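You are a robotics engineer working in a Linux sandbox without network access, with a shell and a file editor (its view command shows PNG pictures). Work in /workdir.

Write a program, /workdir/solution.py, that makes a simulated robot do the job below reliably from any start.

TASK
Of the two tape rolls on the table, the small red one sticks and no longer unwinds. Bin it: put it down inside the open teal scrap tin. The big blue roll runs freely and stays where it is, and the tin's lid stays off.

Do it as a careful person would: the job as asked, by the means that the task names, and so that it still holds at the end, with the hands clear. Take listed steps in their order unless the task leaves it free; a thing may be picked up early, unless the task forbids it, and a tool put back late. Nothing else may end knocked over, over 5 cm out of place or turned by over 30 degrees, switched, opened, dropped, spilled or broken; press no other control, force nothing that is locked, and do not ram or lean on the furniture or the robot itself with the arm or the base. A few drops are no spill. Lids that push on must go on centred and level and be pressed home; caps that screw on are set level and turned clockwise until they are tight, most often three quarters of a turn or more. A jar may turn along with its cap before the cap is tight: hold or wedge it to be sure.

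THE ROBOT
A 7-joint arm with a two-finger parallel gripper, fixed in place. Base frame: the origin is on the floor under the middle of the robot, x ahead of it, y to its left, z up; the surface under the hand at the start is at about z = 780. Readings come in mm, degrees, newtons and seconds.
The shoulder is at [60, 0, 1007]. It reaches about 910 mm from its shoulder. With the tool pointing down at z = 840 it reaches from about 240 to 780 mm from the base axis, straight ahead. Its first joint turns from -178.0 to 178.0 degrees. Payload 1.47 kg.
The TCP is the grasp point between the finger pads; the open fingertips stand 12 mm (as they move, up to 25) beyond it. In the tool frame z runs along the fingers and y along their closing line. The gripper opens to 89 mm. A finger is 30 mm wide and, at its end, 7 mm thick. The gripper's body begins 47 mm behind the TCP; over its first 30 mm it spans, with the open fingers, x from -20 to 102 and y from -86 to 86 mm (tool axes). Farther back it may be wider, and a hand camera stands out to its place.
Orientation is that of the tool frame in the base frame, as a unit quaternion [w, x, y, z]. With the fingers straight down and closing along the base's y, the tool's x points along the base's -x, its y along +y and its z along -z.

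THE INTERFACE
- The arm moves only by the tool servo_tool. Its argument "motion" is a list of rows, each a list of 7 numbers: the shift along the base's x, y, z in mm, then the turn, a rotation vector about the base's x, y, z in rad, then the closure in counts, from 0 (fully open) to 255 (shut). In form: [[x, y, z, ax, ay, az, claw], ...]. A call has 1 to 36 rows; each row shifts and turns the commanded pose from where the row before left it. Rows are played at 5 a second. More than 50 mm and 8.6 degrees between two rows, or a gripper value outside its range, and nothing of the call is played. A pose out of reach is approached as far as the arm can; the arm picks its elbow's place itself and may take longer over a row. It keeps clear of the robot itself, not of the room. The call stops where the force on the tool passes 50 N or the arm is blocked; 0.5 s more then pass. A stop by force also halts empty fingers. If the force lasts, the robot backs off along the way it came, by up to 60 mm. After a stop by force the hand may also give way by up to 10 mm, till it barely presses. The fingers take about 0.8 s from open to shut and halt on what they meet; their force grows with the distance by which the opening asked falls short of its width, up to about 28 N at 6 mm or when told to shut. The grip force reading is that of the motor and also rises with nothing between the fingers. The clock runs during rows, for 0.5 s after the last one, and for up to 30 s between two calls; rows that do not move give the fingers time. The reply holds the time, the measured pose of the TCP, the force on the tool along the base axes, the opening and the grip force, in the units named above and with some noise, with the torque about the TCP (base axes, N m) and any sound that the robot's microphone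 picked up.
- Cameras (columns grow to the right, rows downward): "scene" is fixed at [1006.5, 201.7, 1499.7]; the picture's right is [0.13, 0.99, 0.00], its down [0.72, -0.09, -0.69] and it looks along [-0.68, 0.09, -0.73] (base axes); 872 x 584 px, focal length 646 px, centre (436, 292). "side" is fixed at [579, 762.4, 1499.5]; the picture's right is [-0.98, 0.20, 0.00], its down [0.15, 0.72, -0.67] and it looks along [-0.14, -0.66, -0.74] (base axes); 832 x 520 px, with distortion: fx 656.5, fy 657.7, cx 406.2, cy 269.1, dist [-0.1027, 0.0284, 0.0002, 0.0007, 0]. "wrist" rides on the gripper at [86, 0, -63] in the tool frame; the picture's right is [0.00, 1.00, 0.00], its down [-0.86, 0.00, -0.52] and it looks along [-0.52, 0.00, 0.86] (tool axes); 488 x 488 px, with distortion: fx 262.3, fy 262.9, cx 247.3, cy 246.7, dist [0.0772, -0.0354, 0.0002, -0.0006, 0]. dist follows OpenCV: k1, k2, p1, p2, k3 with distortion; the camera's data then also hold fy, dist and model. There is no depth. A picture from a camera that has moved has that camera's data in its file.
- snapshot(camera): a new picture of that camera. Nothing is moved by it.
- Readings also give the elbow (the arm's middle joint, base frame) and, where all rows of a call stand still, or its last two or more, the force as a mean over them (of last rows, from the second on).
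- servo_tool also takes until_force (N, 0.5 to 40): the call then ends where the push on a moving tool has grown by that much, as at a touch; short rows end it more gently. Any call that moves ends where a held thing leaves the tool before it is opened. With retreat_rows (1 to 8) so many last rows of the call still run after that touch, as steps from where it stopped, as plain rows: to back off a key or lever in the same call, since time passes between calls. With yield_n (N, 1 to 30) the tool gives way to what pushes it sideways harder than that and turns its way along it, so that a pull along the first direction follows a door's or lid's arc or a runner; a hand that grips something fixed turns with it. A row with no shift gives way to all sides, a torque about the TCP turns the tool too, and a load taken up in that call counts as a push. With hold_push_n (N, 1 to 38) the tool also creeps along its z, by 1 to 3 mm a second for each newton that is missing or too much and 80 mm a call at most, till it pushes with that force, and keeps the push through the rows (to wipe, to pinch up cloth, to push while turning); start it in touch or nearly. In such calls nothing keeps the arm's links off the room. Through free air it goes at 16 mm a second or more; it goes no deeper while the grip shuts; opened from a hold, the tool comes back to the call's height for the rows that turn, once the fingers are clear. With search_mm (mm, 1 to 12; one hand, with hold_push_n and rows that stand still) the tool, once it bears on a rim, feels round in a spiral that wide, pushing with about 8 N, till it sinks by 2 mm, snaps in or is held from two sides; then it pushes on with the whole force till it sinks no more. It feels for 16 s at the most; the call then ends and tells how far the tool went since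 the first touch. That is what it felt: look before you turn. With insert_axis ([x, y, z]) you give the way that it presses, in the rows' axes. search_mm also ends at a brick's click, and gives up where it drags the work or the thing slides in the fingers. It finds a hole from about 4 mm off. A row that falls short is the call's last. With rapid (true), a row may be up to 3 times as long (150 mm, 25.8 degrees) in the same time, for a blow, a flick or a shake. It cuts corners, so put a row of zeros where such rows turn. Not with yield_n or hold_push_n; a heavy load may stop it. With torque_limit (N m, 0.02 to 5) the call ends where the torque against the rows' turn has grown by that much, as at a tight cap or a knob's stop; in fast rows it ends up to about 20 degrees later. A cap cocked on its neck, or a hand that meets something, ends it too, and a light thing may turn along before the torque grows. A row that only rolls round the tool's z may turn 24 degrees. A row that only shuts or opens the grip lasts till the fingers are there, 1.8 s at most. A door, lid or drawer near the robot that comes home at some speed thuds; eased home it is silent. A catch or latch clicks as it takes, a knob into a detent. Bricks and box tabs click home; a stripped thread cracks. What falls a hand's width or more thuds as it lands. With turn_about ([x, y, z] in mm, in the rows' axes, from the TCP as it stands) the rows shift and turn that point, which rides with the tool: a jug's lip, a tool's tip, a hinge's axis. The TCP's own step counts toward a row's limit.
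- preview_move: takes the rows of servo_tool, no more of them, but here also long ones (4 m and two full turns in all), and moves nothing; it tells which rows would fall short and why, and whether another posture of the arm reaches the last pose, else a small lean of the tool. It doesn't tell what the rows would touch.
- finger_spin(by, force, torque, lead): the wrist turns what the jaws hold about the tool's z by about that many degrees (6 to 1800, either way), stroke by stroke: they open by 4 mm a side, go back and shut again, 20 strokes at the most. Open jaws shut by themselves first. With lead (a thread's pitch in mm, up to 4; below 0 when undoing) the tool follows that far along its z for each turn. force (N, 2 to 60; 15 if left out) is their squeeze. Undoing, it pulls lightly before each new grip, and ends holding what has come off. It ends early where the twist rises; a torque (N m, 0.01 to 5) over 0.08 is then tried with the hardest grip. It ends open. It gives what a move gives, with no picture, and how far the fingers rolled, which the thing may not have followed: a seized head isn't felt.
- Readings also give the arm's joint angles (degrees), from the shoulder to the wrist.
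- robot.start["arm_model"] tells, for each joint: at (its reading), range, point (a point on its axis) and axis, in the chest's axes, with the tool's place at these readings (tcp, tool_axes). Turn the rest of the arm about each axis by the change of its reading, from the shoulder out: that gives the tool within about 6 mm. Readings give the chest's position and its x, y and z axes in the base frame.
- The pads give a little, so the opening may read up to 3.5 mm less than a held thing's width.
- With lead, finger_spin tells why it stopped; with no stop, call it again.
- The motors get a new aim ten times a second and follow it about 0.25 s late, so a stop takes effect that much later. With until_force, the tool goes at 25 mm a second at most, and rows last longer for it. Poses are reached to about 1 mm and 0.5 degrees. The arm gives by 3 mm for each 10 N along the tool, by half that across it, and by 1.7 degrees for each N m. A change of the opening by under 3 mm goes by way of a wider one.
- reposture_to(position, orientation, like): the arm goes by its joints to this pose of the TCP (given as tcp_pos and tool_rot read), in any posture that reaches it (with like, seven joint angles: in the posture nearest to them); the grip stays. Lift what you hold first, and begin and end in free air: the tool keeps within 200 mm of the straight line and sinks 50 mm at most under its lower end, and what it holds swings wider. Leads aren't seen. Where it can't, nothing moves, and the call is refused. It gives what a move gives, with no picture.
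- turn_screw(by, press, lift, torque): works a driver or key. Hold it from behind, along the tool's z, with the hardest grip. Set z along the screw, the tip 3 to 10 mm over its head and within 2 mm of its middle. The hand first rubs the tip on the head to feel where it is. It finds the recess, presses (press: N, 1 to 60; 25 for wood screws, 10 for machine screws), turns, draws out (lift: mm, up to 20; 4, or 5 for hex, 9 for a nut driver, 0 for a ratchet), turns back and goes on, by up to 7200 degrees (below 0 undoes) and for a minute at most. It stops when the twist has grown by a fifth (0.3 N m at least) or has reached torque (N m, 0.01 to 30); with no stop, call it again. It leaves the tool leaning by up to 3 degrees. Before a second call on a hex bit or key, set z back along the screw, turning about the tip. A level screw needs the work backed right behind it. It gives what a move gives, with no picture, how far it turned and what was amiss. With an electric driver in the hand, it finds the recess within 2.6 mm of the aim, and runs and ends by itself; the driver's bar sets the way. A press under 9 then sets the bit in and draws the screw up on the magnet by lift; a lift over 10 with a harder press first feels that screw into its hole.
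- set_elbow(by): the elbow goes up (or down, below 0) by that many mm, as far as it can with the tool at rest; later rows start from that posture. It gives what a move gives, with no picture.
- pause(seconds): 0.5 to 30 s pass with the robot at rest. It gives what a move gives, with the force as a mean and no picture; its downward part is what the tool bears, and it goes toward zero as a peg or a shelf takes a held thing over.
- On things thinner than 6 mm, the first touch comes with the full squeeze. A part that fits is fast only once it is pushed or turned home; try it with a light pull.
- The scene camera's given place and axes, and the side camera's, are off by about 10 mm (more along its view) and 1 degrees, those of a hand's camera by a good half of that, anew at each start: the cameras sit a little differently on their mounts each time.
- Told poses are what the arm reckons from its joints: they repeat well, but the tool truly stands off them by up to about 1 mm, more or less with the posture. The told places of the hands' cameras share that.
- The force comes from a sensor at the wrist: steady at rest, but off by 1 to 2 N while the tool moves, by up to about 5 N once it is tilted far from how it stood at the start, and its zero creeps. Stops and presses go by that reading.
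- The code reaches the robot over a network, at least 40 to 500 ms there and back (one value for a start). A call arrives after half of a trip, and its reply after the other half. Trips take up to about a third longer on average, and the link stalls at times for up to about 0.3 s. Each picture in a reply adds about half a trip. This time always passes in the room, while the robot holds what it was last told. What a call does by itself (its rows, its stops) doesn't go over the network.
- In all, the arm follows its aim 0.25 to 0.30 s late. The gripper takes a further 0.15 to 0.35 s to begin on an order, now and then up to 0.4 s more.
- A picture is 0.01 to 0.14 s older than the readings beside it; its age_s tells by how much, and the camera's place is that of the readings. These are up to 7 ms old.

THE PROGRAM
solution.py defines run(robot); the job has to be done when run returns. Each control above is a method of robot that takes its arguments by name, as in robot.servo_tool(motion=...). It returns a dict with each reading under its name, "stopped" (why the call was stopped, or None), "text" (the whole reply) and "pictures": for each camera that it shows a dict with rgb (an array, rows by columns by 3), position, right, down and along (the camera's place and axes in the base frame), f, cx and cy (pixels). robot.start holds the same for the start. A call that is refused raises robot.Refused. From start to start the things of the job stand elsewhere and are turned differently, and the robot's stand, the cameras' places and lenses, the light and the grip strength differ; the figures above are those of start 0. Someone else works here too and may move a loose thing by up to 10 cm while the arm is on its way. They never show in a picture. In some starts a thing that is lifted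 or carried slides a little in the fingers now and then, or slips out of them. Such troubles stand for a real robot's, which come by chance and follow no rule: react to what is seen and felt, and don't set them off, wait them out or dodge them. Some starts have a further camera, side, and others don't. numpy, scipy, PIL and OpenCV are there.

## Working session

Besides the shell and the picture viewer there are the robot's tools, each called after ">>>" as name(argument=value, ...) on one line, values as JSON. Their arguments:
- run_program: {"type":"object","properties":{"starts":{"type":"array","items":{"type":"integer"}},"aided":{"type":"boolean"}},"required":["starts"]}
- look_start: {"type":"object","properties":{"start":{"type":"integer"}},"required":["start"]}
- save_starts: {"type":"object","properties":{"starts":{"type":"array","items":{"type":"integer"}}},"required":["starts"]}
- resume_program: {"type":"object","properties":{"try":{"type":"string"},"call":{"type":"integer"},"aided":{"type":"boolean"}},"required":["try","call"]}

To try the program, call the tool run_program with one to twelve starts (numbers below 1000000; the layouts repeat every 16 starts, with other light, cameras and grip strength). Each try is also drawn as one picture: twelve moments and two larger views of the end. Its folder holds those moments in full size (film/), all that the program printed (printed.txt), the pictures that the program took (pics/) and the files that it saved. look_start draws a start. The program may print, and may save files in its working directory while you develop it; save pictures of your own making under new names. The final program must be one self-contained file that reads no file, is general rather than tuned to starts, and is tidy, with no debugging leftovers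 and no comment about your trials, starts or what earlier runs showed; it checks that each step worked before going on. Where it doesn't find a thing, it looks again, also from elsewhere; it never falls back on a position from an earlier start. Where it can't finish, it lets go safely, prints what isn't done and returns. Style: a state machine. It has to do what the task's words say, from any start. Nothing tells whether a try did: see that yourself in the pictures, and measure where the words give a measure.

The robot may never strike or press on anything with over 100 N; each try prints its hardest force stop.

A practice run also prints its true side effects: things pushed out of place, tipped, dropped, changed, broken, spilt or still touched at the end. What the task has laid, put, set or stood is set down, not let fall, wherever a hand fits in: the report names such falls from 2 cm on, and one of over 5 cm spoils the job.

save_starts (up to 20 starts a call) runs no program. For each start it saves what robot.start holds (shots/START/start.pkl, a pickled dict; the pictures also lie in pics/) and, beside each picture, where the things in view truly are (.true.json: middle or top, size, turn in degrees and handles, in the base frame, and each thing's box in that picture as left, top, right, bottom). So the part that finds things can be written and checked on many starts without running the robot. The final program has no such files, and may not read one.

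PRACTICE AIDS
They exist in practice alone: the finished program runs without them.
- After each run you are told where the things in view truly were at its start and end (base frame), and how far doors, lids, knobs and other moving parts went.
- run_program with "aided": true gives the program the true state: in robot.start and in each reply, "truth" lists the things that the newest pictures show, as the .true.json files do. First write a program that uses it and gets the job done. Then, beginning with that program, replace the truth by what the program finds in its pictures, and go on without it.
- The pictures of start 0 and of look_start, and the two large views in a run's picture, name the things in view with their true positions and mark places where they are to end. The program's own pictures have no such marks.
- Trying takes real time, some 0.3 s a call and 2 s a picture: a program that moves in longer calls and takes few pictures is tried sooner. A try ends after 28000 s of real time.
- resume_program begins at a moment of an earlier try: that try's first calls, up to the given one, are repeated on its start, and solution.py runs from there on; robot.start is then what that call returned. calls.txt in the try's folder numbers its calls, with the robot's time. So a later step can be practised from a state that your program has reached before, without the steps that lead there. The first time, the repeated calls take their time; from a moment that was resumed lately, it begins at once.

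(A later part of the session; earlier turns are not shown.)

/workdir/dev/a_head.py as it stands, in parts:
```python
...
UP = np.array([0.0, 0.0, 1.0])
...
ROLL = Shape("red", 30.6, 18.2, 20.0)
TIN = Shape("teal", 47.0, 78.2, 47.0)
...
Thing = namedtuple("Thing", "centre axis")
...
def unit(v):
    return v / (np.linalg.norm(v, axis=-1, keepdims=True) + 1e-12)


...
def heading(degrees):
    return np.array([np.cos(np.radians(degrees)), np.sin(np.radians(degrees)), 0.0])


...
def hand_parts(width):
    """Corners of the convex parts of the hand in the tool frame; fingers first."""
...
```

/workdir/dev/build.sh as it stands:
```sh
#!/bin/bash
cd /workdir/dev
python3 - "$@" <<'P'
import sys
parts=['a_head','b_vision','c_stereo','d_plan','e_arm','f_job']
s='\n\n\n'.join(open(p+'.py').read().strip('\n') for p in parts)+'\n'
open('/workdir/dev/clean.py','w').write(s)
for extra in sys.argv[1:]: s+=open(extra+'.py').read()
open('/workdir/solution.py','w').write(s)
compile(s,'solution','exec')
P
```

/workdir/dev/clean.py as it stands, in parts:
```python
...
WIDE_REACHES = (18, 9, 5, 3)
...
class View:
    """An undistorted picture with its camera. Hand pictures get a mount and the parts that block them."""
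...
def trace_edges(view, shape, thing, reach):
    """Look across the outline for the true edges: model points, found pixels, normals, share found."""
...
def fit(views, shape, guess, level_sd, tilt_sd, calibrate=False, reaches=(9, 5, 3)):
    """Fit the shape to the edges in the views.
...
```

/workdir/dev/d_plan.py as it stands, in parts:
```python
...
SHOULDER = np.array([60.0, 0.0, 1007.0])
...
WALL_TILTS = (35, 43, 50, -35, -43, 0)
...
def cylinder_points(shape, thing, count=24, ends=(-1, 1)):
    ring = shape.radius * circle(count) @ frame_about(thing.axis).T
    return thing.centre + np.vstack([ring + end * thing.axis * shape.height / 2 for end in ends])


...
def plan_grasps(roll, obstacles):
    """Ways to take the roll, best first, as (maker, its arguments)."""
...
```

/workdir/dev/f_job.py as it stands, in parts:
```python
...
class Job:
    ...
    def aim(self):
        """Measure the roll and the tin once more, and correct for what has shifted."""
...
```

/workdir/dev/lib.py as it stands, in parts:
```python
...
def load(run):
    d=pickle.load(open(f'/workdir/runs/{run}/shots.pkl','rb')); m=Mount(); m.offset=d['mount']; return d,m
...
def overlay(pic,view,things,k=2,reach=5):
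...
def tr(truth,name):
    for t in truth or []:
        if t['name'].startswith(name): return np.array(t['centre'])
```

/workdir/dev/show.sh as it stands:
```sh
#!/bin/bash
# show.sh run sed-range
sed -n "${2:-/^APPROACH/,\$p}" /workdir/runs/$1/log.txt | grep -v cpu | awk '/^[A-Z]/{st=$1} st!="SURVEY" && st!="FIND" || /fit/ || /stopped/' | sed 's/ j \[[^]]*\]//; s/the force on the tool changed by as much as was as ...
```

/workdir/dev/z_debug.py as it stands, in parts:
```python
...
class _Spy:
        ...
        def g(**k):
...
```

```bash
cd /workdir/dev; cat > t_adj.py <<'E'
exec(open('/workdir/dev/lib.py').read())
if len(sys.argv)>1: WALL_TILTS=eval(sys.argv[1])
for dist in (480,560,640,700,760):
  for gapd in (80,95,110,125,140):
    c=SHOULDER*[1,1,0]+dist*heading(25)+819.1*UP; t=Thing(c,UP)
    obs=cylinder_points(TIN,t,72,(-.5,0,.5,1)); row=[]
    for a in (0,20,40,60):
        roll=Thing(c*[1,1,0]+gapd*heading(25+a)+789.1*UP,UP); G=plan_grasps(roll,obs)
        row.append('%-18s'%(str(G[0][1]) if G else '-'))
    print(dist,gapd,' | '.join(row),flush=True)
E
python3 t_adj.py; echo; python3 t_adj.py '(35,43,50,-35,-43,27,-27,20,-20,0,58)'
```

```text
480 80 (135, 35, 1)       | (285, 35, -1)      | (285, 35, -1)      | (300, 35, -1)     
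480 95 (135, 35, 1)       | (285, 35, -1)      | (315, 35, -1)      | (330, 35, -1)     
480 110 (120, 35, 1)       | (300, 35, -1)      | (330, 35, -1)      | (345, 35, -1)     
480 125 (315, 35, -1)      | (330, 35, -1)      | (345, 35, -1)      | (15, 35, -1)      
480 140 (75, 35, 1)        | (0, 35, -1)        | (15, 35, -1)       | (30, 35, -1)      
560 80 (15, 0, 1)         | (300, 35, -1)      | (300, 35, -1)      | (300, 35, -1)     
560 95 (300, 50, -1)      | (300, 35, -1)      | (315, 35, -1)      | (330, 35, -1)     
560 110 (300, 43, -1)      | (300, 35, -1)      | (330, 35, -1)      | (345, 35, -1)     
560 125 (315, 35, -1)      | (330, 35, -1)      | (345, 35, -1)      | (15, 35, -1)      
560 140 (75, 35, 1)        | (0, 35, -1)        | (15, 35, -1)       | (30, 35, -1)      
640 80 -                  | -                  | (315, 35, -1)      | (315, 35, -1)     
640 95 -                  | (330, 50, -1)      | (330, 43, -1)      | (330, 35, -1)     
640 110 (330, 43, -1)      | (330, 35, -1)      | (330, 35, -1)      | (345, 35, -1)     
640 125 (330, 35, -1)      | (330, 35, -1)      | (345, 35, -1)      | (15, 35, -1)      
640 140 (75, 43, 1)        | (0, 35, -1)        | (15, 35, -1)       | (30, 35, -1)      
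700 80 -                  | -                  | (330, 43, -1)      | (330, 35, -1)     
700 95 -                  | -                  | (345, 50, -1)      | (330, 35, -1)     
700 110 -                  | (345, 43, -1)      | (345, 43, -1)      | (345, 35, -1)     
700 125 (0, 35, -1)        | (0, 35, -1)        | (0, 35, -1)        | (15, 35, -1)      
700 140 (45, 43, 1)        | (0, 43, -1)        | (15, 35, -1)       | (30, 35, -1)      
760 80 -                  | -                  | -                  | (345, 43, -1)     
760 95 -                  | -                  | -                  | (0, 50, -1)       
760 110 -                  | -                  | -                  | (0, 43, -1)       
760 125 -                  | -                  | (15, 50, -1)       | (15, 35, -1)      
760 140 -                  | -                  | -                  | (30, 35, -1)      

480 80 (135, 35, 1)       | (285, 35, -1)      | (285, 35, -1)      | (300, 35, -1)     
480 95 (135, 35, 1)       | (285, 35, -1)      | (315, 35, -1)      | (330, 35, -1)     
480 110 (120, 35, 1)       | (300, 35, -1)      | (330, 35, -1)      | (345, 35, -1)     
480 125 (315, 35, -1)      | (330, 35, -1)      | (345, 35, -1)      | (15, 35, -1)      
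480 140 (75, 35, 1)        | (0, 35, -1)        | (15, 35, -1)       | (30, 35, -1)      
560 80 (15, 0, 1)         | (300, 35, -1)      | (300, 35, -1)      | (300, 35, -1)     
560 95 (300, 50, -1)      | (300, 35, -1)      | (315, 35, -1)      | (330, 35, -1)     
560 110 (300, 43, -1)      | (300, 35, -1)      | (330, 35, -1)      | (345, 35, -1)     
560 125 (315, 35, -1)      | (330, 35, -1)      | (345, 35, -1)      | (15, 35, -1)      
560 140 (75, 35, 1)        | (0, 35, -1)        | (15, 35, -1)       | (30, 35, -1)      
640 80 -                  | -                  | (315, 35, -1)      | (315, 35, -1)     
640 95 (30, 20, -1)       | (330, 50, -1)      | (330, 43, -1)      | (330, 35, -1)     
640 110 (330, 43, -1)      | (330, 35, -1)      | (330, 35, -1)      | (345, 35, -1)     
640 125 (330, 35, -1)      | (330, 35, -1)      | (345, 35, -1)      | (15, 35, -1)      
640 140 (75, 43, 1)        | (0, 35, -1)        | (15, 35, -1)       | (30, 35, -1)      
700 80 -                  | -                  | (330, 43, -1)      | (330, 35, -1)     
700 95 (15, 20, 1)        | (45, 20, -1)       | (345, 50, -1)      | (330, 35, -1)     
700 110 (15, 27, 1)        | (345, 43, -1)      | (345, 43, -1)      | (345, 35, -1)     
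700 125 (0, 35, -1)        | (0, 35, -1)        | (0, 35, -1)        | (15, 35, -1)      
700 140 (45, 43, 1)        | (0, 43, -1)        | (15, 35, -1)       | (30, 35, -1)      
760 80 -                  | -                  | -                  | (345, 43, -1)     
760 95 -                  | -                  | -                  | (0, 50, -1)       
760 110 -                  | -                  | (0, 58, -1)        | (0, 43, -1)       
760 125 -                  | -                  | (15, 50, -1)       | (15, 35, -1)      
760 140 -                  | -                  | (15, 58, -1)       | (30, 35, -1)      
```

```bash
cd /workdir/dev; sed -i 's/^WALL_TILTS = .*/WALL_TILTS = (35, 43, 50, 27, -35, -43, 0)/' d_plan.py; ./build.sh z_debug
```

```text
(no output)
```

>>> run_program(starts=[15,10,0,2,3,11,12,14], aided=true)

```text
start 15: the program ran to its end; ended at 106 s after 51 calls; force stops 0; side effects: none; picture: runs/016_start15/film.png
truly, at the start (base frame, mm): insulating tape middle [802.0, 174.0, 789.0], turned 176.0 degrees; scrap tin middle [687.0, 335.0, 820.0], turned 77.0 degrees
truly, at the end (base frame, mm): insulating tape middle [676.0, 340.0, 793.0], turned 123.0 degrees; scrap tin middle [687.0, 335.0, 820.0], turned 77.0 degrees; pusher back button middle [912.0, 304.0, 832.0], slid to -0.0 (shut 0.0, open 5.0); lid middle [396.0, 566.0, 802.0], turned -45.0 degrees; masking tape middle [868.0, 79.0, 792.0], turned -45.0 degrees; stack press button middle [951.0, 265.0, 832.0], slid to -0.0 (shut 0.0, open 5.0)
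truly, parts that move: pusher back button slides from 0 (shut) to 5 (open) mm: -0 at the start, -0 to -0 on the way, -0 at the end; stack press button slides from 0 (shut) to 5 (open) mm: -0 at the start, -0 to -0 on the way, -0 at the end; cell call button slides from 0 (shut) to 5 (open) mm: -0 at the start, -0 to -0 on the way, -0 at the end; clamp switch turns from -45 (shut) to 45 (open) degrees: -45 at the start, -45 to -45 on the way, -45 at the end; main switch turns from -90 (shut) to 0 (open) degrees: 0 at the start, 0 to 0 on the way, 0 at the end
Done: the red roll lies in the tin.
find surv find surv appr pinc lift carr aim lowe rele veri (15, 35, -1) lean 15 spin 60 roll [-7.9 -3.3 17.6] slope 30 low 3.7

start 10: the program ran to its end; ended at 111 s after 51 calls; force stops 0; side effects: none; picture: runs/016_start10/film.png
truly, at the start (base frame, mm): insulating tape middle [633.0, 297.0, 789.0], turned -136.0 degrees; scrap tin middle [591.0, 470.0, 820.0], turned 42.0 degrees
truly, at the end (base frame, mm): insulating tape middle [589.0, 461.0, 793.0], turned -131.0 degrees; scrap tin middle [591.0, 470.0, 820.0], turned 42.0 degrees; lid middle [396.0, 566.0, 802.0], turned -45.0 degrees; masking tape middle [706.0, 126.0, 792.0], turned -45.0 degrees
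truly, parts that move: pusher back button slides from 0 (shut) to 5 (open) mm: -0 at the start, -0 to -0 on the way, -0 at the end; stack press button slides from 0 (shut) to 5 (open) mm: -0 at the start, -0 to -0 on the way, -0 at the end; cell call button slides from 0 (shut) to 5 (open) mm: -0 at the start, -0 to -0 on the way, -0 at the end; middle cupboard right door turns from 0 (shut) to 110 (open) degrees: 0 at the start, 0 to 0 on the way, 0 at the end; clamp switch turns from -45 (shut) to 45 (open) degrees: -45 at the start, -45 to -45 on the way, -45 at the end; stack pusher slides from 90 (shut) to -500 (open) mm: 0 at the start, 0 to 0 on the way, 0 at the end
Done: the red roll lies in the tin.
find surv find surv appr pinc lift carr aim lowe rele veri (30, 35, -1) lean 15 spin 1 roll [ 3.3 -7.9 14.9] slope 27 low 2.4

start 0: the program ran to its end; ended at 104 s after 50 calls; force stops 0; side effects: none; picture: runs/016_start0/film.png
truly, at the start (base frame, mm): insulating tape middle [664.0, 233.0, 789.0], turned -130.0 degrees; scrap tin middle [511.0, 398.0, 820.0], turned 98.0 degrees; lid middle [396.0, 566.0, 802.0], turned -45.0 degrees
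truly, at the end (base frame, mm): insulating tape middle [506.0, 392.0, 793.0], turned -87.0 degrees; scrap tin middle [511.0, 398.0, 820.0], turned 98.0 degrees; lid middle [396.0, 566.0, 802.0], turned -45.0 degrees
truly, parts that move: pusher back button slides from 0 (shut) to 5 (open) mm: -0 at the start, -0 to -0 on the way, -0 at the end; stack press button slides from 0 (shut) to 5 (open) mm: -0 at the start, -0 to -0 on the way, -0 at the end; cell call button slides from 0 (shut) to 5 (open) mm: -0 at the start, -0 to -0 on the way, -0 at the end; clamp switch turns from -45 (shut) to 45 (open) degrees: -45 at the start, -45 to -45 on the way, -45 at the end; middle cupboard right door turns from 0 (shut) to 110 (open) degrees: 0 at the start, 0 to 0 on the way, 0 at the end
Done: the red roll lies in the tin.
find surv find surv appr pinc lift carr aim lowe rele veri (15, 35, 1) lean 15 spin -1 roll [-7.9  3.3 16. ] slope 30 low 0.4

start 2: the program ran to its end; ended at 153 s after 72 calls; force stops 0; side effects: none; picture: runs/016_start2/film.png
truly, at the start (base frame, mm): insulating tape middle [683.0, 316.0, 789.0], turned 42.0 degrees; scrap tin middle [480.0, 339.0, 820.0], turned -38.0 degrees
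truly, at the end (base frame, mm): insulating tape middle [471.0, 335.0, 793.0], turned -8.0 degrees; scrap tin middle [480.0, 339.0, 820.0], turned -38.0 degrees; lid middle [431.0, 531.0, 802.0], turned -45.0 degrees
truly, parts that move: pusher back button slides from 0 (shut) to 5 (open) mm: -0 at the start, -0 to -0 on the way, -0 at the end; stack press button slides from 0 (shut) to 5 (open) mm: -0 at the start, -0 to -0 on the way, -0 at the end; cell call button slides from 0 (shut) to 5 (open) mm: -0 at the start, -0 to -0 on the way, -0 at the end; clamp switch turns from -45 (shut) to 45 (open) degrees: -45 at the start, -45 to -45 on the way, -45 at the end; middle cupboard left door turns from 0 (shut) to 110 (open) degrees: 0 at the start, 0 to 0 on the way, 0 at the end
Done: the red roll lies in the tin.
find surv find surv appr pinc reco find surv appr pinc lift carr aim lowe rele veri (60, 35, -1) lean 15 spin 31 roll [-3.3 -7.9 16.7] slope 29 low 3.0

start 3: the program ran to its end; ended at 109 s after 54 calls; force stops 0; side effects: none; picture: runs/016_start3/film.png
truly, at the start (base frame, mm): insulating tape middle [626.0, 317.0, 791.0], turned -65.0 degrees; scrap tin middle [393.0, 226.0, 820.0], turned 48.0 degrees; lid middle [184.0, 566.0, 802.0], turned -45.0 degrees
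truly, at the end (base frame, mm): insulating tape middle [387.0, 222.0, 793.0], turned 28.0 degrees; scrap tin middle [393.0, 226.0, 820.0], turned 48.0 degrees; masking tape middle [629.0, 106.0, 792.0], turned -45.0 degrees; pusher back button middle [700.0, 304.0, 832.0], slid to -0.0 (shut 0.0, open 5.0); stack press button middle [739.0, 265.0, 832.0], slid to -0.0 (shut 0.0, open 5.0)
truly, parts that move: pusher back button slides from 0 (shut) to 5 (open) mm: -0 at the start, -0 to -0 on the way, -0 at the end; stack press button slides from 0 (shut) to 5 (open) mm: -0 at the start, -0 to -0 on the way, -0 at the end; cell call button slides from 0 (shut) to 5 (open) mm: -0 at the start, -0 to -0 on the way, -0 at the end; clamp switch turns from -45 (shut) to 45 (open) degrees: -45 at the start, -45 to -45 on the way, -45 at the end; middle cupboard right door turns from 0 (shut) to 110 (open) degrees: 0 at the start, 0 to 0 on the way, 0 at the end
Done: the red roll lies in the tin.
find surv find surv appr pinc lift carr aim carr aim lowe rele veri (345, 27, 1) lean 10 spin -31 roll [-8.5  0.  13.8] slope 28 low 0.9

start 11: the program ran to its end; ended at 158 s after 75 calls; force stops 0; side effects: none; picture: runs/016_start11/film.png
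truly, at the start (base frame, mm): insulating tape middle [534.0, 264.0, 789.0], turned -51.0 degrees; scrap tin middle [752.0, 323.0, 820.0], turned 105.0 degrees
truly, at the end (base frame, mm): insulating tape middle [743.0, 321.0, 793.0], turned -46.0 degrees; scrap tin middle [752.0, 323.0, 820.0], turned 105.0 degrees; pusher back button middle [877.0, 340.0, 832.0], slid to -0.0 (shut 0.0, open 5.0); stack press button middle [916.0, 301.0, 832.0], slid to -0.0 (shut 0.0, open 5.0); masking tape middle [864.0, 84.0, 792.0], turned -45.0 degrees; cell call button middle [954.0, 262.0, 832.0], slid to -0.0 (shut 0.0, open 5.0); clamp switch middle [1003.0, 214.0, 838.0], turned to -45.0 degrees (shut -45.0, open 45.0)
truly, parts that move: pusher back button slides from 0 (shut) to 5 (open) mm: -0 at the start, -0 to -0 on the way, -0 at the end; stack press button slides from 0 (shut) to 5 (open) mm: -0 at the start, -0 to -0 on the way, -0 at the end; cell call button slides from 0 (shut) to 5 (open) mm: -0 at the start, -0 to -0 on the way, -0 at the end; clamp switch turns from -45 (shut) to 45 (open) degrees: -45 at the start, -45 to -45 on the way, -45 at the end; middle cupboard right door turns from 0 (shut) to 110 (open) degrees: 0 at the start, 0 to 0 on the way, 0 at the end
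Done: the red roll lies in the tin.
find surv find surv appr pinc reco find surv appr pinc lift carr aim lowe rele veri (30, 35, 1) lean 19 spin -1 roll [-6.   6.  17.4] slope 25 low 4.2

start 12: the program ran to its end; ended at 128 s after 51 calls; force stops 0; side effects: none; picture: runs/016_start12/film.png
truly, at the start (base frame, mm): insulating tape middle [568.0, 378.0, 789.0], turned 168.0 degrees; scrap tin middle [458.0, 494.0, 820.0], turned -144.0 degrees; masking tape middle [649.0, 86.0, 792.0], turned -45.0 degrees
truly, at the end (base frame, mm): insulating tape middle [451.0, 495.0, 793.0], turned 114.0 degrees; scrap tin middle [458.0, 494.0, 820.0], turned -144.0 degrees; lid middle [255.0, 495.0, 802.0], turned -45.0 degrees
truly, parts that move: pusher back button slides from 0 (shut) to 5 (open) mm: -0 at the start, -0 to -0 on the way, -0 at the end; stack press button slides from 0 (shut) to 5 (open) mm: -0 at the start, -0 to -0 on the way, -0 at the end; cell call button slides from 0 (shut) to 5 (open) mm: -0 at the start, -0 to -0 on the way, -0 at the end; stack pusher slides from 90 (shut) to -500 (open) mm: 0 at the start, 0 to 0 on the way, 0 at the end; clamp switch turns from -45 (shut) to 45 (open) degrees: -45 at the start, -45 to -45 on the way, -45 at the end; hold-down clamp slides from 0 (shut) to 10 (open) mm: -0 at the start, -0 to -0 on the way, -0 at the end
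Done: the red roll lies in the tin.
find surv find surv appr pinc lift carr aim lowe rele veri (45, 35, -1) lean 15 spin 46 roll [-3.3 -7.9 14.6] slope 26 low 1.1

start 14: the program ran to its end; ended at 265 s after 117 calls; force stops 0; side effects: none; picture: runs/016_start14/film.png
truly, at the start (base frame, mm): insulating tape middle [658.0, 232.0, 789.0], turned -83.0 degrees; scrap tin middle [650.0, 541.0, 820.0], turned -47.0 degrees; lid middle [360.0, 601.0, 802.0], turned -45.0 degrees
truly, at the end (base frame, mm): insulating tape middle [649.0, 533.0, 793.0], turned -30.0 degrees; scrap tin middle [650.0, 541.0, 820.0], turned -48.0 degrees; lid middle [360.0, 601.0, 802.0], turned -45.0 degrees; pusher back button middle [877.0, 340.0, 832.0], slid to -0.0 (shut 0.0, open 5.0); stack press button middle [916.0, 301.0, 832.0], slid to -0.0 (shut 0.0, open 5.0)
truly, parts that move: pusher back button slides from 0 (shut) to 5 (open) mm: -0 at the start, -0 to -0 on the way, -0 at the end; stack press button slides from 0 (shut) to 5 (open) mm: -0 at the start, -0 to -0 on the way, -0 at the end; cell call button slides from 0 (shut) to 5 (open) mm: -0 at the start, -0 to -0 on the way, -0 at the end; clamp switch turns from -45 (shut) to 45 (open) degrees: -45 at the start, -45 to -45 on the way, -45 at the end; middle cupboard right door turns from 0 (shut) to 110 (open) degrees: 0 at the start, 0 to 0 on the way, 0 at the end; main switch turns from -90 (shut) to 0 (open) degrees: 0 at the start, 0 to 0 on the way, 0 at the end; stack pusher slides from 90 (shut) to -500 (open) mm: 0 at the start, 0 to 0 on the way, 0 at the end; hold-down clamp slides from 0 (shut) to 10 (open) mm: -0 at the start, -0 to -0 on the way, -0 at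 the end
Done: the red roll lies in the tin.
find surv find surv appr pinc lift carr reco veri find surv appr pinc lift carr reco veri find surv appr pinc lift carr aim lowe rele veri (15, 35, 1) lean 27 spin -31 roll [-4.5  0.  23.4] slope 19 low 15.5
```

```bash
cd /workdir/dev; ./show.sh 016_start14 | cut -c1-170 | head -120; echo ======; ./show.sh 016_start3 | cut -c1-170
```

```text
APPROACH
  #26 preview every row is in reach
  #27 servo 5 - t 55.0 [617.5, 221.6, 1027.2] F [-0.2, -0.5, 0.1] w 31.8 0.0  
  #28 servo 7 - t 57.3 [658.2, 207.5, 1018.5] F [0.1, 0.0, 0.0] w 31.8 0.1  
  #29 servo 18 G t 65.4 [657.8, 207.3, 838.4] F [-0.3, -0.1, -0.1] w 31.8 0.0  
   choice wall_pinch (15, 35, 1)
PINCH
  #30  [('insul', [658.0, 232.0, 789.0], 0), ('scrap', [650.0, 541.0, 820.0], 0)]
   fit red [657.8 230.9 789. ] d [-0.1  0.   0. ] ax [  1   0 100] sh [99 91 85 94 97 95] [ 1.9 -2.1  9.3  0.4  0.1  0.3]
  #31 servo 1 G t 67.2 [657.9, 208.3, 838.8] F [0.0, -0.2, -0.2] w 31.8 0.0  
  #32 servo 10 G t 70.2 [658.3, 208.9, 816.2] F [-0.2, -0.3, 0.1] w 31.8 0.0  
  #33 servo 6 - t 72.9 [658.4, 208.7, 816.5] F [0.1, -0.3, 0.3] w 16.4 27.6  
   held [-11.3 -21.7  25.6] [ 57.   0. -82.] base [657.8 230.9 789. ] []
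LIFT
  #34 servo 5 G t 74.8 [657.9, 208.4, 838.8] F [-0.4, 0.0, -0.6] w 16.4 28.1  
  #35  [('insul', [658.0, 232.0, 812.0], 1), ('scrap', [650.0, 541.0, 820.0], 0)]
   held [-12.2 -22.   27.7] [ 59.  -1. -81.] base [657.6 231.  809. ] [89, 89, 89, 89, 89, 89, 89, 89, 89, 89, 89, 89]
CARRY
  #36 preview every row is in reach
  #37 servo 11 G t 82.5 [658.4, 208.2, 940.2] F [-0.1, 0.0, -0.1] w 0.0 22.6  ['heard: thud']
  #38 servo 15 - t 83.6 [658.3, 209.4, 940.7] F [-0.8, 0.9, 0.6] w 0.0 22.2 stopped in row 1: the held thing left the tool; the commanded pose is now the measured one 
   placing lean 27 spin -31 roll [-4.5  0.  20.1] slope 19 low 12.3
RECOVER
  #39 servo 8 G t 87.6 [658.1, 208.5, 1017.5] F [0.1, 0.0, -0.1] w 0.0 22.3  
  #40 servo 5 - t 90.3 [658.1, 208.5, 1017.5] F [-0.1, -0.2, -0.1] w 88.9 0.1  
VERIFY
  #41 servo 5 - t 92.3 [658.1, 208.5, 1017.5] F [0.1, -0.1, -0.1] w 88.9 0.1  
  #42 servo 12 - t 95.6 [543.9, 442.8, 1025.0] F [-0.6, -0.2, -0.7] w 88.9 0.0  
  #43  [('insul', [659.0, 234.0, 789.0], 0), ('scrap', [650.0, 541.0, 820.0], 0)]
   fit teal [649.2 539.8 821.1] d [0.2 0.2 0. ] ax [  0   0 100] sh [87] 
   red area 0
   fit red [658.5 233.1 787.8] d [ 0.2  0.2 -0.4] ax [  1   0 100] sh [97 95 86 92 99] 
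   fit red [658.3 233.  788.1] d [-0.  1. -1.] ax [  1   0 100] sh [ 97  95  86  92 100] [ 1.8 -2.   8.8  0.4  0.1  0.3]
APPROACH
  #59 preview every row is in reach
  #60 servo 5 - t 127.7 [617.5, 222.6, 1027.1] F [-0.1, -0.2, -0.2] w 32.5 0.0  
  #61 servo 1 G t 128.8 [617.5, 222.6, 1027.1] F [-0.3, 0.0, -0.1] w 32.5 0.1  
  #62 servo 7 - t 131.1 [658.3, 209.7, 1018.6] F [-0.5, -0.3, 0.0] w 32.5 0.1  
  #63 servo 19 G t 139.3 [657.9, 210.6, 837.5] F [-0.1, 0.2, 0.0] w 32.5 0.1  
   choice wall_pinch (15, 35, 1)
PINCH
  #64  [('insul', [659.0, 234.0, 789.0], 0), ('scrap', [650.0, 541.0, 820.0], 0)]
   fit red [658.4 233.  787.9] d [ 0.1 -0.1 -0.2] ax [  1   0 100] sh [ 97  95  88  92 100 100] [ 1.6 -2.1  8.3  0.3  0.1  0.3]
  #65 servo 1 G t 141.1 [659.8, 208.5, 838.5] F [-0.2, 0.1, 0.0] w 32.5 0.0  
  #66 servo 10 G t 144.0 [658.5, 210.1, 813.9] F [0.0, -0.1, 0.1] w 32.5 0.1  
  #67 servo 6 - t 146.7 [658.9, 210.1, 814.6] F [0.3, -0.1, 1.5] w 17.5 27.6  
   held [-10.5 -21.9  25.4] [ 57.  -0. -82.] base [658.4 233.  787.9] []
LIFT
  #68 servo 5 G t 148.6 [659.4, 210.2, 837.2] F [-0.3, -0.3, -0.7] w 17.5 27.9  
  #69  [('insul', [660.0, 233.0, 812.0], 1), ('scrap', [650.0, 541.0, 820.0], 0)]
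   held [-10.7 -21.   26.1] [ 60.  -2. -80.] base [659.3 232.3 809.8] [88, 88, 88, 88, 88, 88, 88, 88, 88, 88, 88, 89]
CARRY
  #70 preview every row is in reach
  #71 servo 11 G t 154.5 [658.6, 210.1, 879.9] F [-0.3, 0.0, 0.4] w 0.0 20.4 stopped in row 6: the held thing left the tool; the commanded pose is now the measured one 
   placing lean 27 spin -46 roll [-4.5  0.  22.1] slope 18 low 14.6
RECOVER
  #72 servo 14 G t 161.1 [658.2, 210.4, 1018.9] F [-0.6, -0.2, -0.3] w 0.0 20.6  
  #73 servo 5 - t 164.0 [658.3, 210.3, 1018.8] F [-0.2, -0.1, -0.3] w 88.9 0.0  
VERIFY
  #74 servo 5 - t 165.9 [658.3, 210.3, 1018.8] F [-0.4, -0.1, -0.4] w 88.9 0.0  
  #75 servo 12 - t 169.2 [543.5, 443.8, 1025.6] F [-0.1, 0.0, -0.1] w 88.9 0.1  
  #76  [('insul', [658.0, 233.0, 789.0], 0), ('scrap', [650.0, 541.0, 820.0], 0)]
   fit teal [649.2 539.3 821.1] d [ 0.1 -0.5  0. ] ax [  0   0 100] sh [79] 
   red area 0
   fit red [657.4 232.3 788.3] d [ 0.8  0.2 -1.4] ax [  1   0 100] sh [99 90 86 96 97] 
   fit red [657.3 232.2 788.5] d [ 1.5 -0.1 -0.6] ax [  1   0 100] sh [99 90 86 96 97] [ 1.7 -2.   8.1  0.3  0.1  0.4]
APPROACH
  #92 preview every row is in reach
  #93 servo 5 - t 202.2 [616.9, 223.3, 1026.9] F [-0.5, -0.1, 0.1] w 32.9 0.0  
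  #94 servo 7 - t 204.6 [658.2, 209.0, 1019.1] F [-0.5, -0.4, -0.2] w 32.9 0.2  
  #95 servo 19 G t 212.7 [657.5, 209.2, 838.6] F [0.0, 0.1, 0.1] w 32.9 0.0  
   choice wall_pinch (15, 35, 1)
PINCH
  #96  [('insul', [658.0, 233.0, 789.0], 0), ('scrap', [650.0, 541.0, 820.0], 0)]
   fit red [657.3 232.3 788.4] d [-0.  0. -0.] ax [  1  -1 100] sh [ 99  90  86  95  97 100] [ 1.8 -2.   7.9  0.3  0.1  0.4]
  #97 servo 1 G t 214.4 [658.4, 210.0, 838.0] F [-0.2, 0.5, 0.0] w 32.9 0.0  
  #98 servo 10 G t 217.4 [657.0, 207.8, 814.1] F [-0.2, 0.3, -0.3] w 32.9 0.1  
  #99 servo 6 - t 220.1 [657.4, 208.0, 815.0] F [-0.1, 0.0, 0.9] w 17.5 27.9  
   held [-10.  -23.3  25.6] [ 58.   0. -82.] base [657.3 232.3 788.4] []
LIFT
  #100 servo 5 G t 222.0 [657.5, 207.5, 837.0] F [-0.4, 0.1, -0.3] w 17.5 28.0  
  #101  [('insul', [658.0, 231.0, 812.0], 1), ('scrap', [650.0, 541.0, 820.0], 0)]
   held [-10.4 -21.7  25.1] [ 60.  -1. -80.] base [657.3 230.1 810.6] [88, 88, 88, 88, 89, 88, 88, 88, 88, 88, 89, 87]
CARRY
  #102 preview every row is in reach
  #103 servo 10 G t 229.6 [657.9, 207.4, 937.6] F [-0.2, 0.1, -0.3] w 17.5 28.3  
  #104 servo 15 - t 233.7 [657.5, 534.4, 950.0] F [-0.5, 0.0, -0.4] w 17.5 27.9  
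  #105 servo 3 G t 235.8 [659.7, 533.4, 922.4] F [-0.2, 0.1, -0.2] w 17.5 27.8  
   placing lean 27 spin -31 roll [-4.5  0.  23.4] slope 19 low 15.5
AIM
  #106  [('insul', [644.0, 541.0, 892.0], 16), ('scrap', [650.0, 541.0, 820.0], 0)]
   fit teal [650.3 539.6 821.1] d [ 1.1  0.4 -0. ] ax [  0   0 100] sh [60] 
  #107 servo 1 G t 237.6 [659.4, 533.4, 921.8] F [-0.3, 0.1, -0.5] w 17.5 27.7  
   held [-10.2 -22.7  24.9] [ 59.   4. -81.] base [644.4 539.5 890.6] [100]
LOWER
  #108 servo 25 G t 243.5 [659.3, 533.7, 848.3] F [0.1, 0.2, -0.2] w 17.1 27.3  
RELEASE
  #109 servo 5 - t 245.6 [659.5, 533.6, 848.7] F [-0.6, 0.1, -0.4] w 24.5 0.1  
  #110 servo 3 G t 247.1 [659.4, 533.5, 853.9] F [-0.3, 0.4, -0.7] w 24.5 0.0  
  #111 servo 5 - t 249.4 [659.4, 533.5, 853.8] F [-0.5, 0.5, -0.6] w 32.5 0.0  
  #112 servo 14 G t 253.2 [659.0, 533.5, 922.7] F [-0.1, 0.2, -0.1] w 32.5 0.1  
  #113  [('insul', [649.0, 533.0, 793.0], 0), ('scrap', [650.0, 541.0, 820.0], 0)]
   hang (0.16534805359733404, array([-2, 31]))
VERIFY
  #114 servo 11 G t 258.8 [639.0, 516.4, 1022.3] F [-0.1, 0.3, -0.5] w 32.5 0.1  
  #115 servo 5 - t 261.8 [638.9, 516.0, 1022.9] F [-0.2, 0.0, -0.2] w 88.9 0.0  
  #116 servo 7 - t 264.1 [544.7, 442.6, 1025.0] F [0.0, 0.0, 0.0] w 88.9 0.2  
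  #117  [('insul', [649.0, 533.0, 793.0], 0), ('scrap', [650.0, 541.0, 820.0], 0)]
   fit teal [649.3 540.  821.1] d [-1.   0.4  0. ] ax [  0   0 100] sh [91] 
   red area 3276
======
APPROACH
  #25 preview every row is in reach
  #26 servo 5 - t 46.4 [581.8, 296.1, 1026.9] F [0.0, 0.2, 0.5] w 32.8 0.1  
  #27 servo 12 - t 49.6 [612.6, 300.8, 1019.8] F [0.9, -0.5, 0.7] w 32.8 0.0  
  #28 servo 18 G t 57.5 [612.5, 300.3, 839.4] F [1.0, -0.6, 0.7] w 32.8 0.1  
   choice wall_pinch (345, 27, 1)
PINCH
  #29  [('insul', [626.0, 317.0, 791.0], 4), ('scrap', [393.0, 226.0, 820.0], 0)]
   fit red [626.1 317.3 791.6] d [-0.8 -0.4  1.2] ax [ -5   2 100] sh [97 93 87 86 94 89] [-1.2 -3.9  2.5 -0.2 -0.1  0.3]
  #30 servo 1 G t 58.9 [612.3, 299.8, 841.1] F [0.8, -0.4, 0.4] w 32.8 0.1  
  #31 servo 10 G t 61.7 [613.1, 299.0, 818.7] F [0.7, -0.4, 0.7] w 32.8 0.2  
  #32 servo 6 - t 64.2 [614.1, 298.8, 819.8] F [0.4, -1.0, 4.2] w 16.4 27.3  
   held [ -8.3 -21.1  27.7] [ 45.  -0. -89.] base [626.1 317.3 791.6] []
LIFT
  #33 servo 5 G t 66.0 [612.6, 298.8, 841.4] F [0.9, -0.5, 0.3] w 16.4 27.7  
  #34  [('insul', [624.0, 318.0, 813.0], 3), ('scrap', [393.0, 226.0, 820.0], 0)]
   held [-11.6 -23.5  29. ] [ 52.  -4. -85.] base [622.9 320.2 810.3] [93, 88, 91, 91, 88, 88, 90, 87, 91, 91, 90, 90]
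CARRY
  #35 preview every row is in reach
  #36 servo 11 G t 73.2 [546.8, 264.1, 916.1] F [0.9, -0.1, 0.4] w 16.4 28.1  
  #37 servo 13 - t 76.5 [398.8, 216.8, 927.5] F [0.5, 0.1, -0.1] w 16.0 28.5  
  #38 servo 1 G t 77.4 [399.3, 216.9, 924.9] F [0.8, 0.0, -0.2] w 16.0 27.7  
   placing lean 19 spin -17 roll [-8.5  0.  13.6] slope 20 low 4.1
AIM
  #39  [('insul', [385.0, 227.0, 892.0], 18), ('scrap', [393.0, 226.0, 820.0], 0)]
   fit teal [393.3 227.  820. ] d [ 0.3  0.6 -0. ] ax [  0   0 100] sh [94] 
   held [ -9.2 -23.1  27. ] [ 52.  -3. -86.] base [385.2 227.8 892.8] [97]
CARRY
  #40 preview every row is in reach
  #41 servo 5 - t 80.6 [405.3, 225.1, 927.5] F [0.1, 0.1, 0.4] w 15.7 27.6  
  #42 servo 1 G t 81.6 [404.2, 224.6, 923.8] F [0.4, 0.2, 0.3] w 15.7 28.0  
   placing lean 10 spin -31 roll [-8.5  0.  13.8] slope 28 low 0.9
AIM
  #43  [('insul', [385.0, 225.0, 893.0], 27), ('scrap', [393.0, 226.0, 820.0], 0)]
   fit teal [393.  227.1 820. ] d [-0.2  0.1 -0. ] ax [  0   0 100] sh [94] 
  #44 servo 1 G t 82.9 [403.8, 225.8, 923.4] F [0.2, -0.1, 0.3] w 15.7 27.6  
   held [ -9.2 -22.8  26.6] [ 52.  -2. -85.] base [384.3 227.8 893. ] [99]
LOWER
  #45 servo 29 G t 89.5 [404.2, 225.1, 839.0] F [0.7, 0.2, 0.1] w 15.7 27.7  
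RELEASE
  #46 servo 5 - t 91.6 [404.3, 225.2, 839.2] F [0.4, 0.1, 0.8] w 22.3 0.0  
  #47 servo 3 G t 93.0 [404.0, 225.0, 845.1] F [0.6, 0.1, 0.3] w 22.3 0.0  
  #48 servo 5 - t 95.1 [404.0, 225.0, 845.0] F [0.4, 0.2, 0.3] w 32.4 0.0  
  #49 servo 16 G t 99.1 [403.9, 224.9, 923.4] F [0.0, 0.4, 0.3] w 32.4 0.1  
  #50  [('insul', [387.0, 222.0, 793.0], 0), ('scrap', [393.0, 226.0, 820.0], 0)]
   hang (0.2693302557009547, array([ 7, -3]))
VERIFY
  #51 servo 10 G t 104.0 [404.3, 225.2, 1019.5] F [0.3, 0.2, 0.8] w 32.4 0.1  
  #52 servo 5 - t 106.5 [404.3, 225.2, 1019.2] F [0.0, 0.4, 0.7] w 88.7 0.0  
  #53 servo 7 - t 108.7 [346.8, 195.5, 1025.2] F [0.6, 0.5, 0.2] w 88.7 0.1  
  #54  [('insul', [387.0, 222.0, 793.0], 0), ('scrap', [393.0, 226.0, 820.0], 0)]
   fit teal [392.7 227.  819.9] d [-0.3 -0.1 -0.1] ax [  0   0 100] sh [100] 
   red area 2541
```

View /workdir/runs/016_start14/film.png

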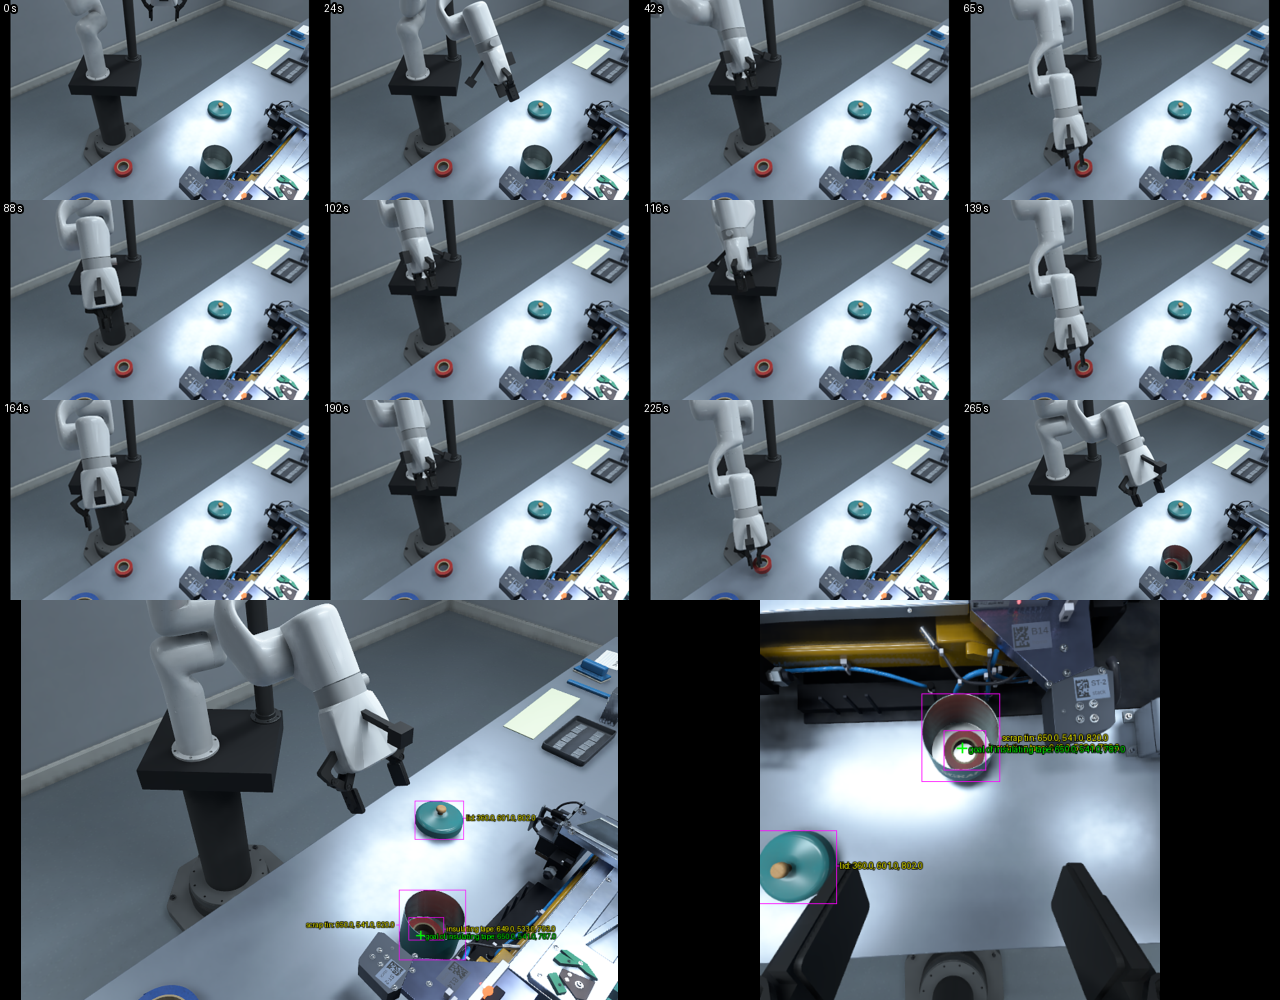

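```bash
cd /workdir/runs; for r in 014_* 016_*; do echo $r 'aim-tin:' $(awk '/^[A-Z]/{st=$1} st=="AIM" && /fit teal/' $r/log.txt | grep -o 'sh \[[0-9]*' | cut -c5-) ' ver-tin:' $(awk '/^[A-Z]/{st=$1} st=="VERIFY" && /fit teal/' $r/log.txt | grep -o 'sh \[[0-9]*' | cut -c5-) ' hang:' $(grep -o 'hang (0\...' $r/log.txt | cut -c7-) ' area:' $(grep -o 'red area.*' $r/log.txt | cut -c10-) ' held:' $(grep -E '^   held' $r/log.txt | grep -oE '\] \[[0-9]+[],]' | tail -n +1 | tr -d '[],') ' pinch:' $(awk '/^[A-Z]/{st=$1} st=="PINCH" && /fit red/' $r/log.txt | grep -oE '[0-9]+\] \[[ -]' | tr -d '[]-'); done
```

```text
014_start1 aim-tin: 62  ver-tin: 92  hang: 0.18  area: 3104  held: 93 100  pinch: 91
014_start10 aim-tin: 91 90 93 92 91 94 94 97 94  ver-tin: 95  hang: 0.83 0.78 0.73 0.72 0.71  area: 5406  held: 89 95 91 92 92 91 88 88 88 88  pinch: 97
014_start15 aim-tin: 93  ver-tin: 93  hang: 0.17  area: 2404  held: 100 94  pinch: 100
014_start4 aim-tin: 79  ver-tin: 91  hang: 0.12  area: 4795  held: 92 92  pinch: 100
014_start5 aim-tin: 95  ver-tin: 89  hang: 0.38  area: 3039  held: 92 91  pinch: 100
014_start7 aim-tin: 96  ver-tin: 95 95 94  hang: 0.11  area: 0 0 2670  held: 100 92 90  pinch: 8 100 100 100
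014_start8 aim-tin: 76  ver-tin: 91  hang: 0.26  area: 3586  held: 90 89  pinch: 100
014_start9 aim-tin: 92  ver-tin: 95  hang: 0.16  area: 2621  held: 100 99  pinch: 100
016_start0 aim-tin: 88  ver-tin: 95  hang: 0.23  area: 3160  held: 89 95  pinch: 100
016_start10 aim-tin: 85  ver-tin: 96  hang: 0.24  area: 2967  held: 94 92  pinch: 95
016_start11 aim-tin: 76  ver-tin: 87  hang: 0.16  area: 1933  held: 100 100  pinch: 0 100
016_start12 aim-tin: 68  ver-tin: 91  hang: 0.13  area: 3825  held: 100 87  pinch: 100
016_start14 aim-tin: 60  ver-tin: 87 79 91  hang: 0.16  area: 0 0 3276  held: 89 88 88 100  pinch: 95 100 100
016_start15 aim-tin: 93  ver-tin: 91  hang: 0.19  area: 2338  held: 99 100  pinch: 100
016_start2 aim-tin: 95  ver-tin: 85  hang: 0.13  area: 1973  held: 100 100  pinch: 0 100
016_start3 aim-tin: 94 94  ver-tin: 100  hang: 0.26  area: 2541  held: 93 97 99  pinch: 89
```

```bash
cd /workdir/dev; cat > t_aim.py <<'E'
exec(open('/workdir/dev/lib.py').read())
ims=[]
for run in ('016_start14','014_start8','014_start1','016_start11'):
    d,m=load(run); n,st,pic,r,truth=[s for s in d['shots'] if s[1]=='AIM'][-1]
    import re
    l=[x for x in open(f'/workdir/runs/{run}/log.txt') if x.startswith('   held')][-1]
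    a=[np.array(x.split(),float) for x in re.findall(r'\[(.*?)\]',l)[:2]]; held=Thing(a[0],unit(a[1]))
    v=View(pic,m,hand_parts(r['grip_width'])[:7]+[cylinder_points(ROLL,held)])
    t,sh,_=fit([v],TIN,Thing(tr(truth,'scrap'),UP),.3,.3,reaches=WIDE_REACHES); print(run,t.centre,sh,trace_edges(v,TIN,t,3)[3],len(trace_edges(v,TIN,t,3)[0]))
    ims.append(overlay(pic,v,[(TIN,t)],k=2,reach=3)[200:900,140:840])
cv2.imwrite('/workdir/dev/aim.png',np.vstack([np.hstack(ims[:2]),np.hstack(ims[2:])]))
E
python3 t_aim.py
```

```text
016_start14 [650.3 539.7 820. ] [0.8] 42 39
014_start8 [341.6 818.  820. ] [0.8] 34 34
014_start1 [694.8 503.2 820. ] [0.7] 43 42
016_start11 [751.8 323.8 820. ] [0.8] 51 39
```

View /workdir/dev/aim.png

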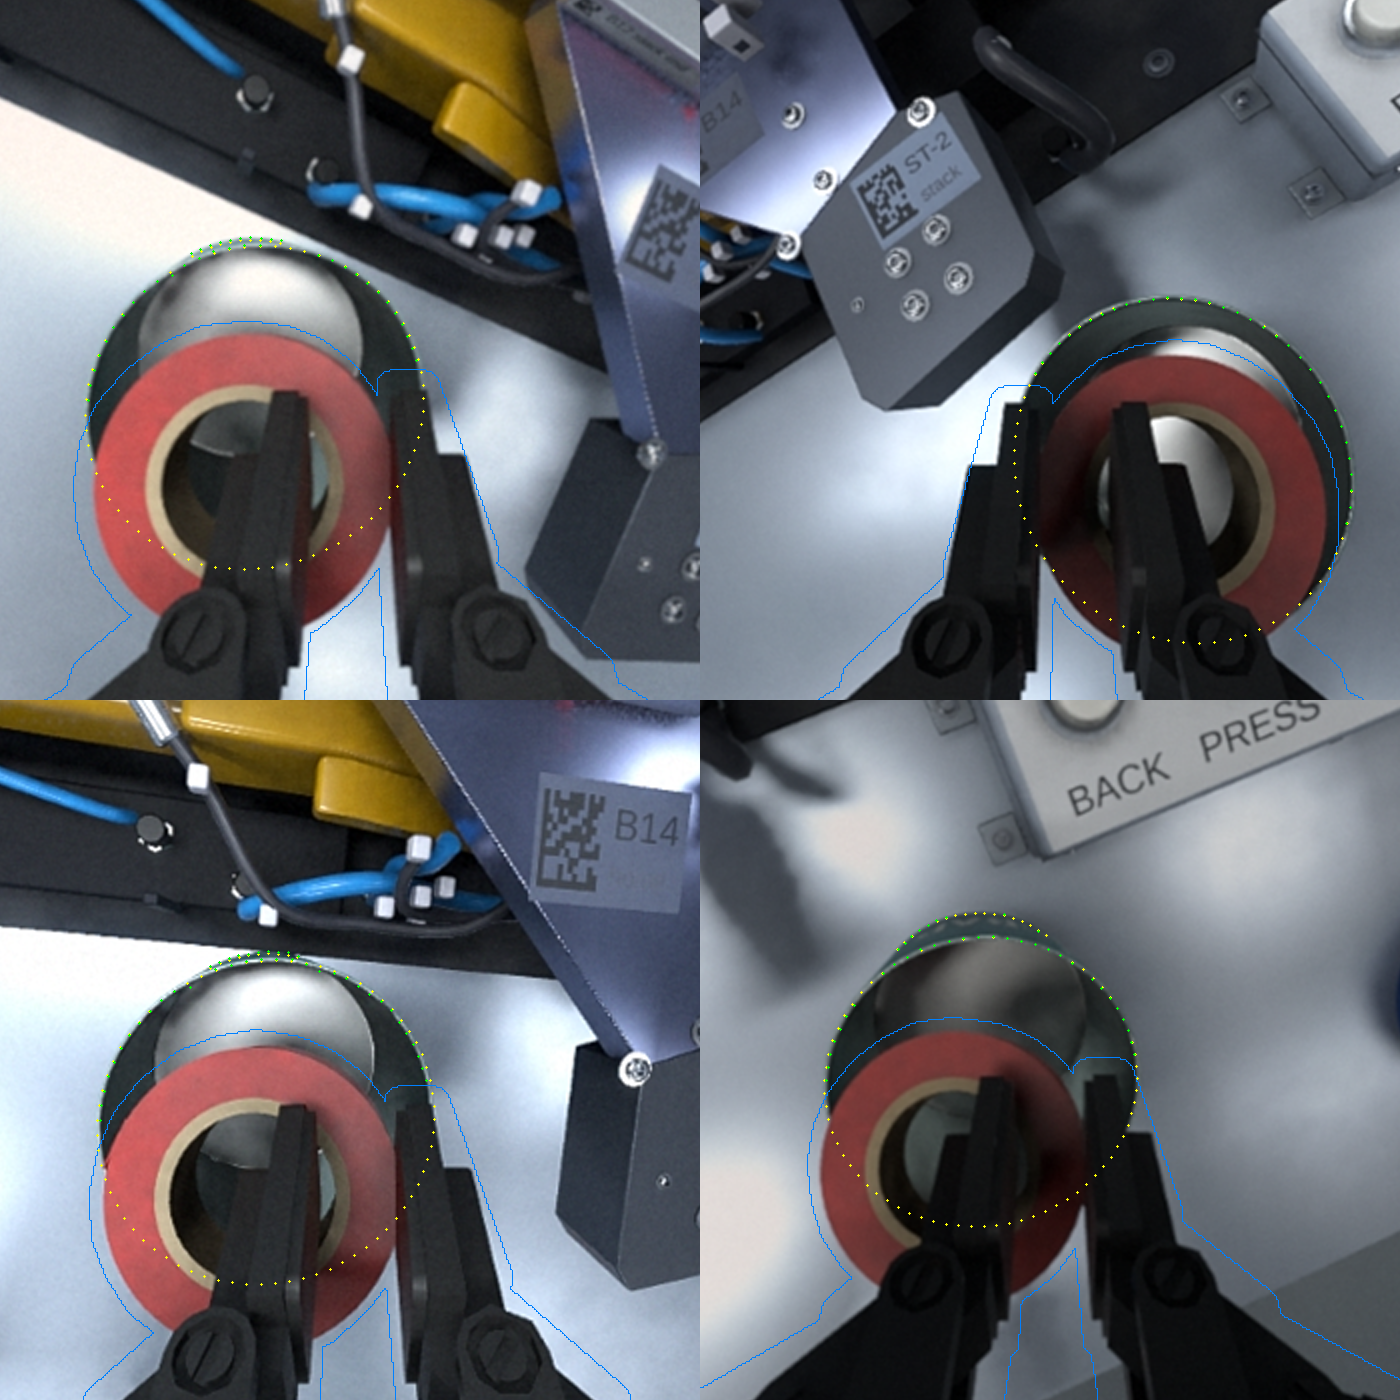

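```bash
cd /workdir/dev; cat > t_aim2.py <<'E'
exec(open('/workdir/dev/lib.py').read())
import re,os
from multiprocessing import Pool
def job(run):
    rng=np.random.default_rng(0); out=[]
    d,m=load(run); n,st,pic,r,truth=[s for s in d['shots'] if s[1]=='AIM'][-1]
    l=[x for x in open(f'/workdir/runs/{run}/log.txt') if x.startswith('   held')][-1]
    a=[np.array(x.split(),float) for x in re.findall(r'\[(.*?)\]',l)[:2]]; held=Thing(a[0],unit(a[1]))
    v=View(pic,m,hand_parts(r['grip_width'])[:7]+[cylinder_points(ROLL,held)])
    c=tr(truth,'scrap')
    for dist in (0,2,5,10,15,25,40,70,100):
        for k in range(8):
            t,sh,_=fit([v],TIN,Thing(c+dist*heading(rng.uniform(0,360)),UP),.3,.3,reaches=WIDE_REACHES)
            out.append((dist,np.linalg.norm((t.centre-c)[:2]),sh[0]))
    return out
runs=[os.path.basename(r) for r in glob.glob('/workdir/runs/01[46]_*')]
with Pool(4) as p: R=np.array(sum(p.map(job,runs),[]))
for dist in np.unique(R[:,0]):
    r=R[R[:,0]==dist]; g=r[r[:,1]<3.5]; b=r[r[:,1]>=3.5]
    print(dist,'good',len(g),np.sort(g[:,2])[:5].round(2)*100,'bad',len(b),np.sort(b[:,2])[::-1][:8].round(2)*100, b[np.argsort(-b[:,2])][:8,1])
E
nproc; OMP_NUM_THREADS=1 python3 t_aim2.py
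```

```text
2
0.0 good 128 [58. 58. 58. 58. 58.] bad 0 [] []
2.0 good 128 [58. 58. 58. 58. 58.] bad 0 [] []
5.0 good 126 [58. 58. 58. 58. 58.] bad 2 [20. 18.] [7.1 7. ]
10.0 good 119 [58. 58. 58. 58. 58.] bad 9 [27. 23. 18. 18. 18. 16. 15. 12.] [21.3  7.1  9.5  7.   6.7  7.1 13.1 13.2]
15.0 good 111 [44. 58. 58. 58. 58.] bad 17 [29. 27. 22. 20. 20. 20. 19. 18.] [21.3 21.3 15.7 19.3 13.2 17.5 13.3 10.2]
25.0 good 65 [58. 60. 73. 75. 75.] bad 63 [27. 25. 25. 24. 24. 24. 24. 23.] [21.3  6.5  6.5 21.3 21.3 30.9 14.2  6.4]
40.0 good 11 [ 7. 70. 83. 83. 84.] bad 117 [41. 37. 29. 28. 28. 25. 25. 25.] [44.2 42.8 28.7 32.   8.1 49.  30.8 44.9]
70.0 good 0 [] bad 128 [32. 27. 27. 25. 25. 23. 21. 21.] [64.5 59.3 67.6 67.2 71.8 69.9 70.2 69.7]
100.0 good 0 [] bad 128 [26. 23. 22. 22. 21. 20. 19. 18.] [ 93.1 104.  105.7  98.9  93.1  94.1  94.6  94.1]
```

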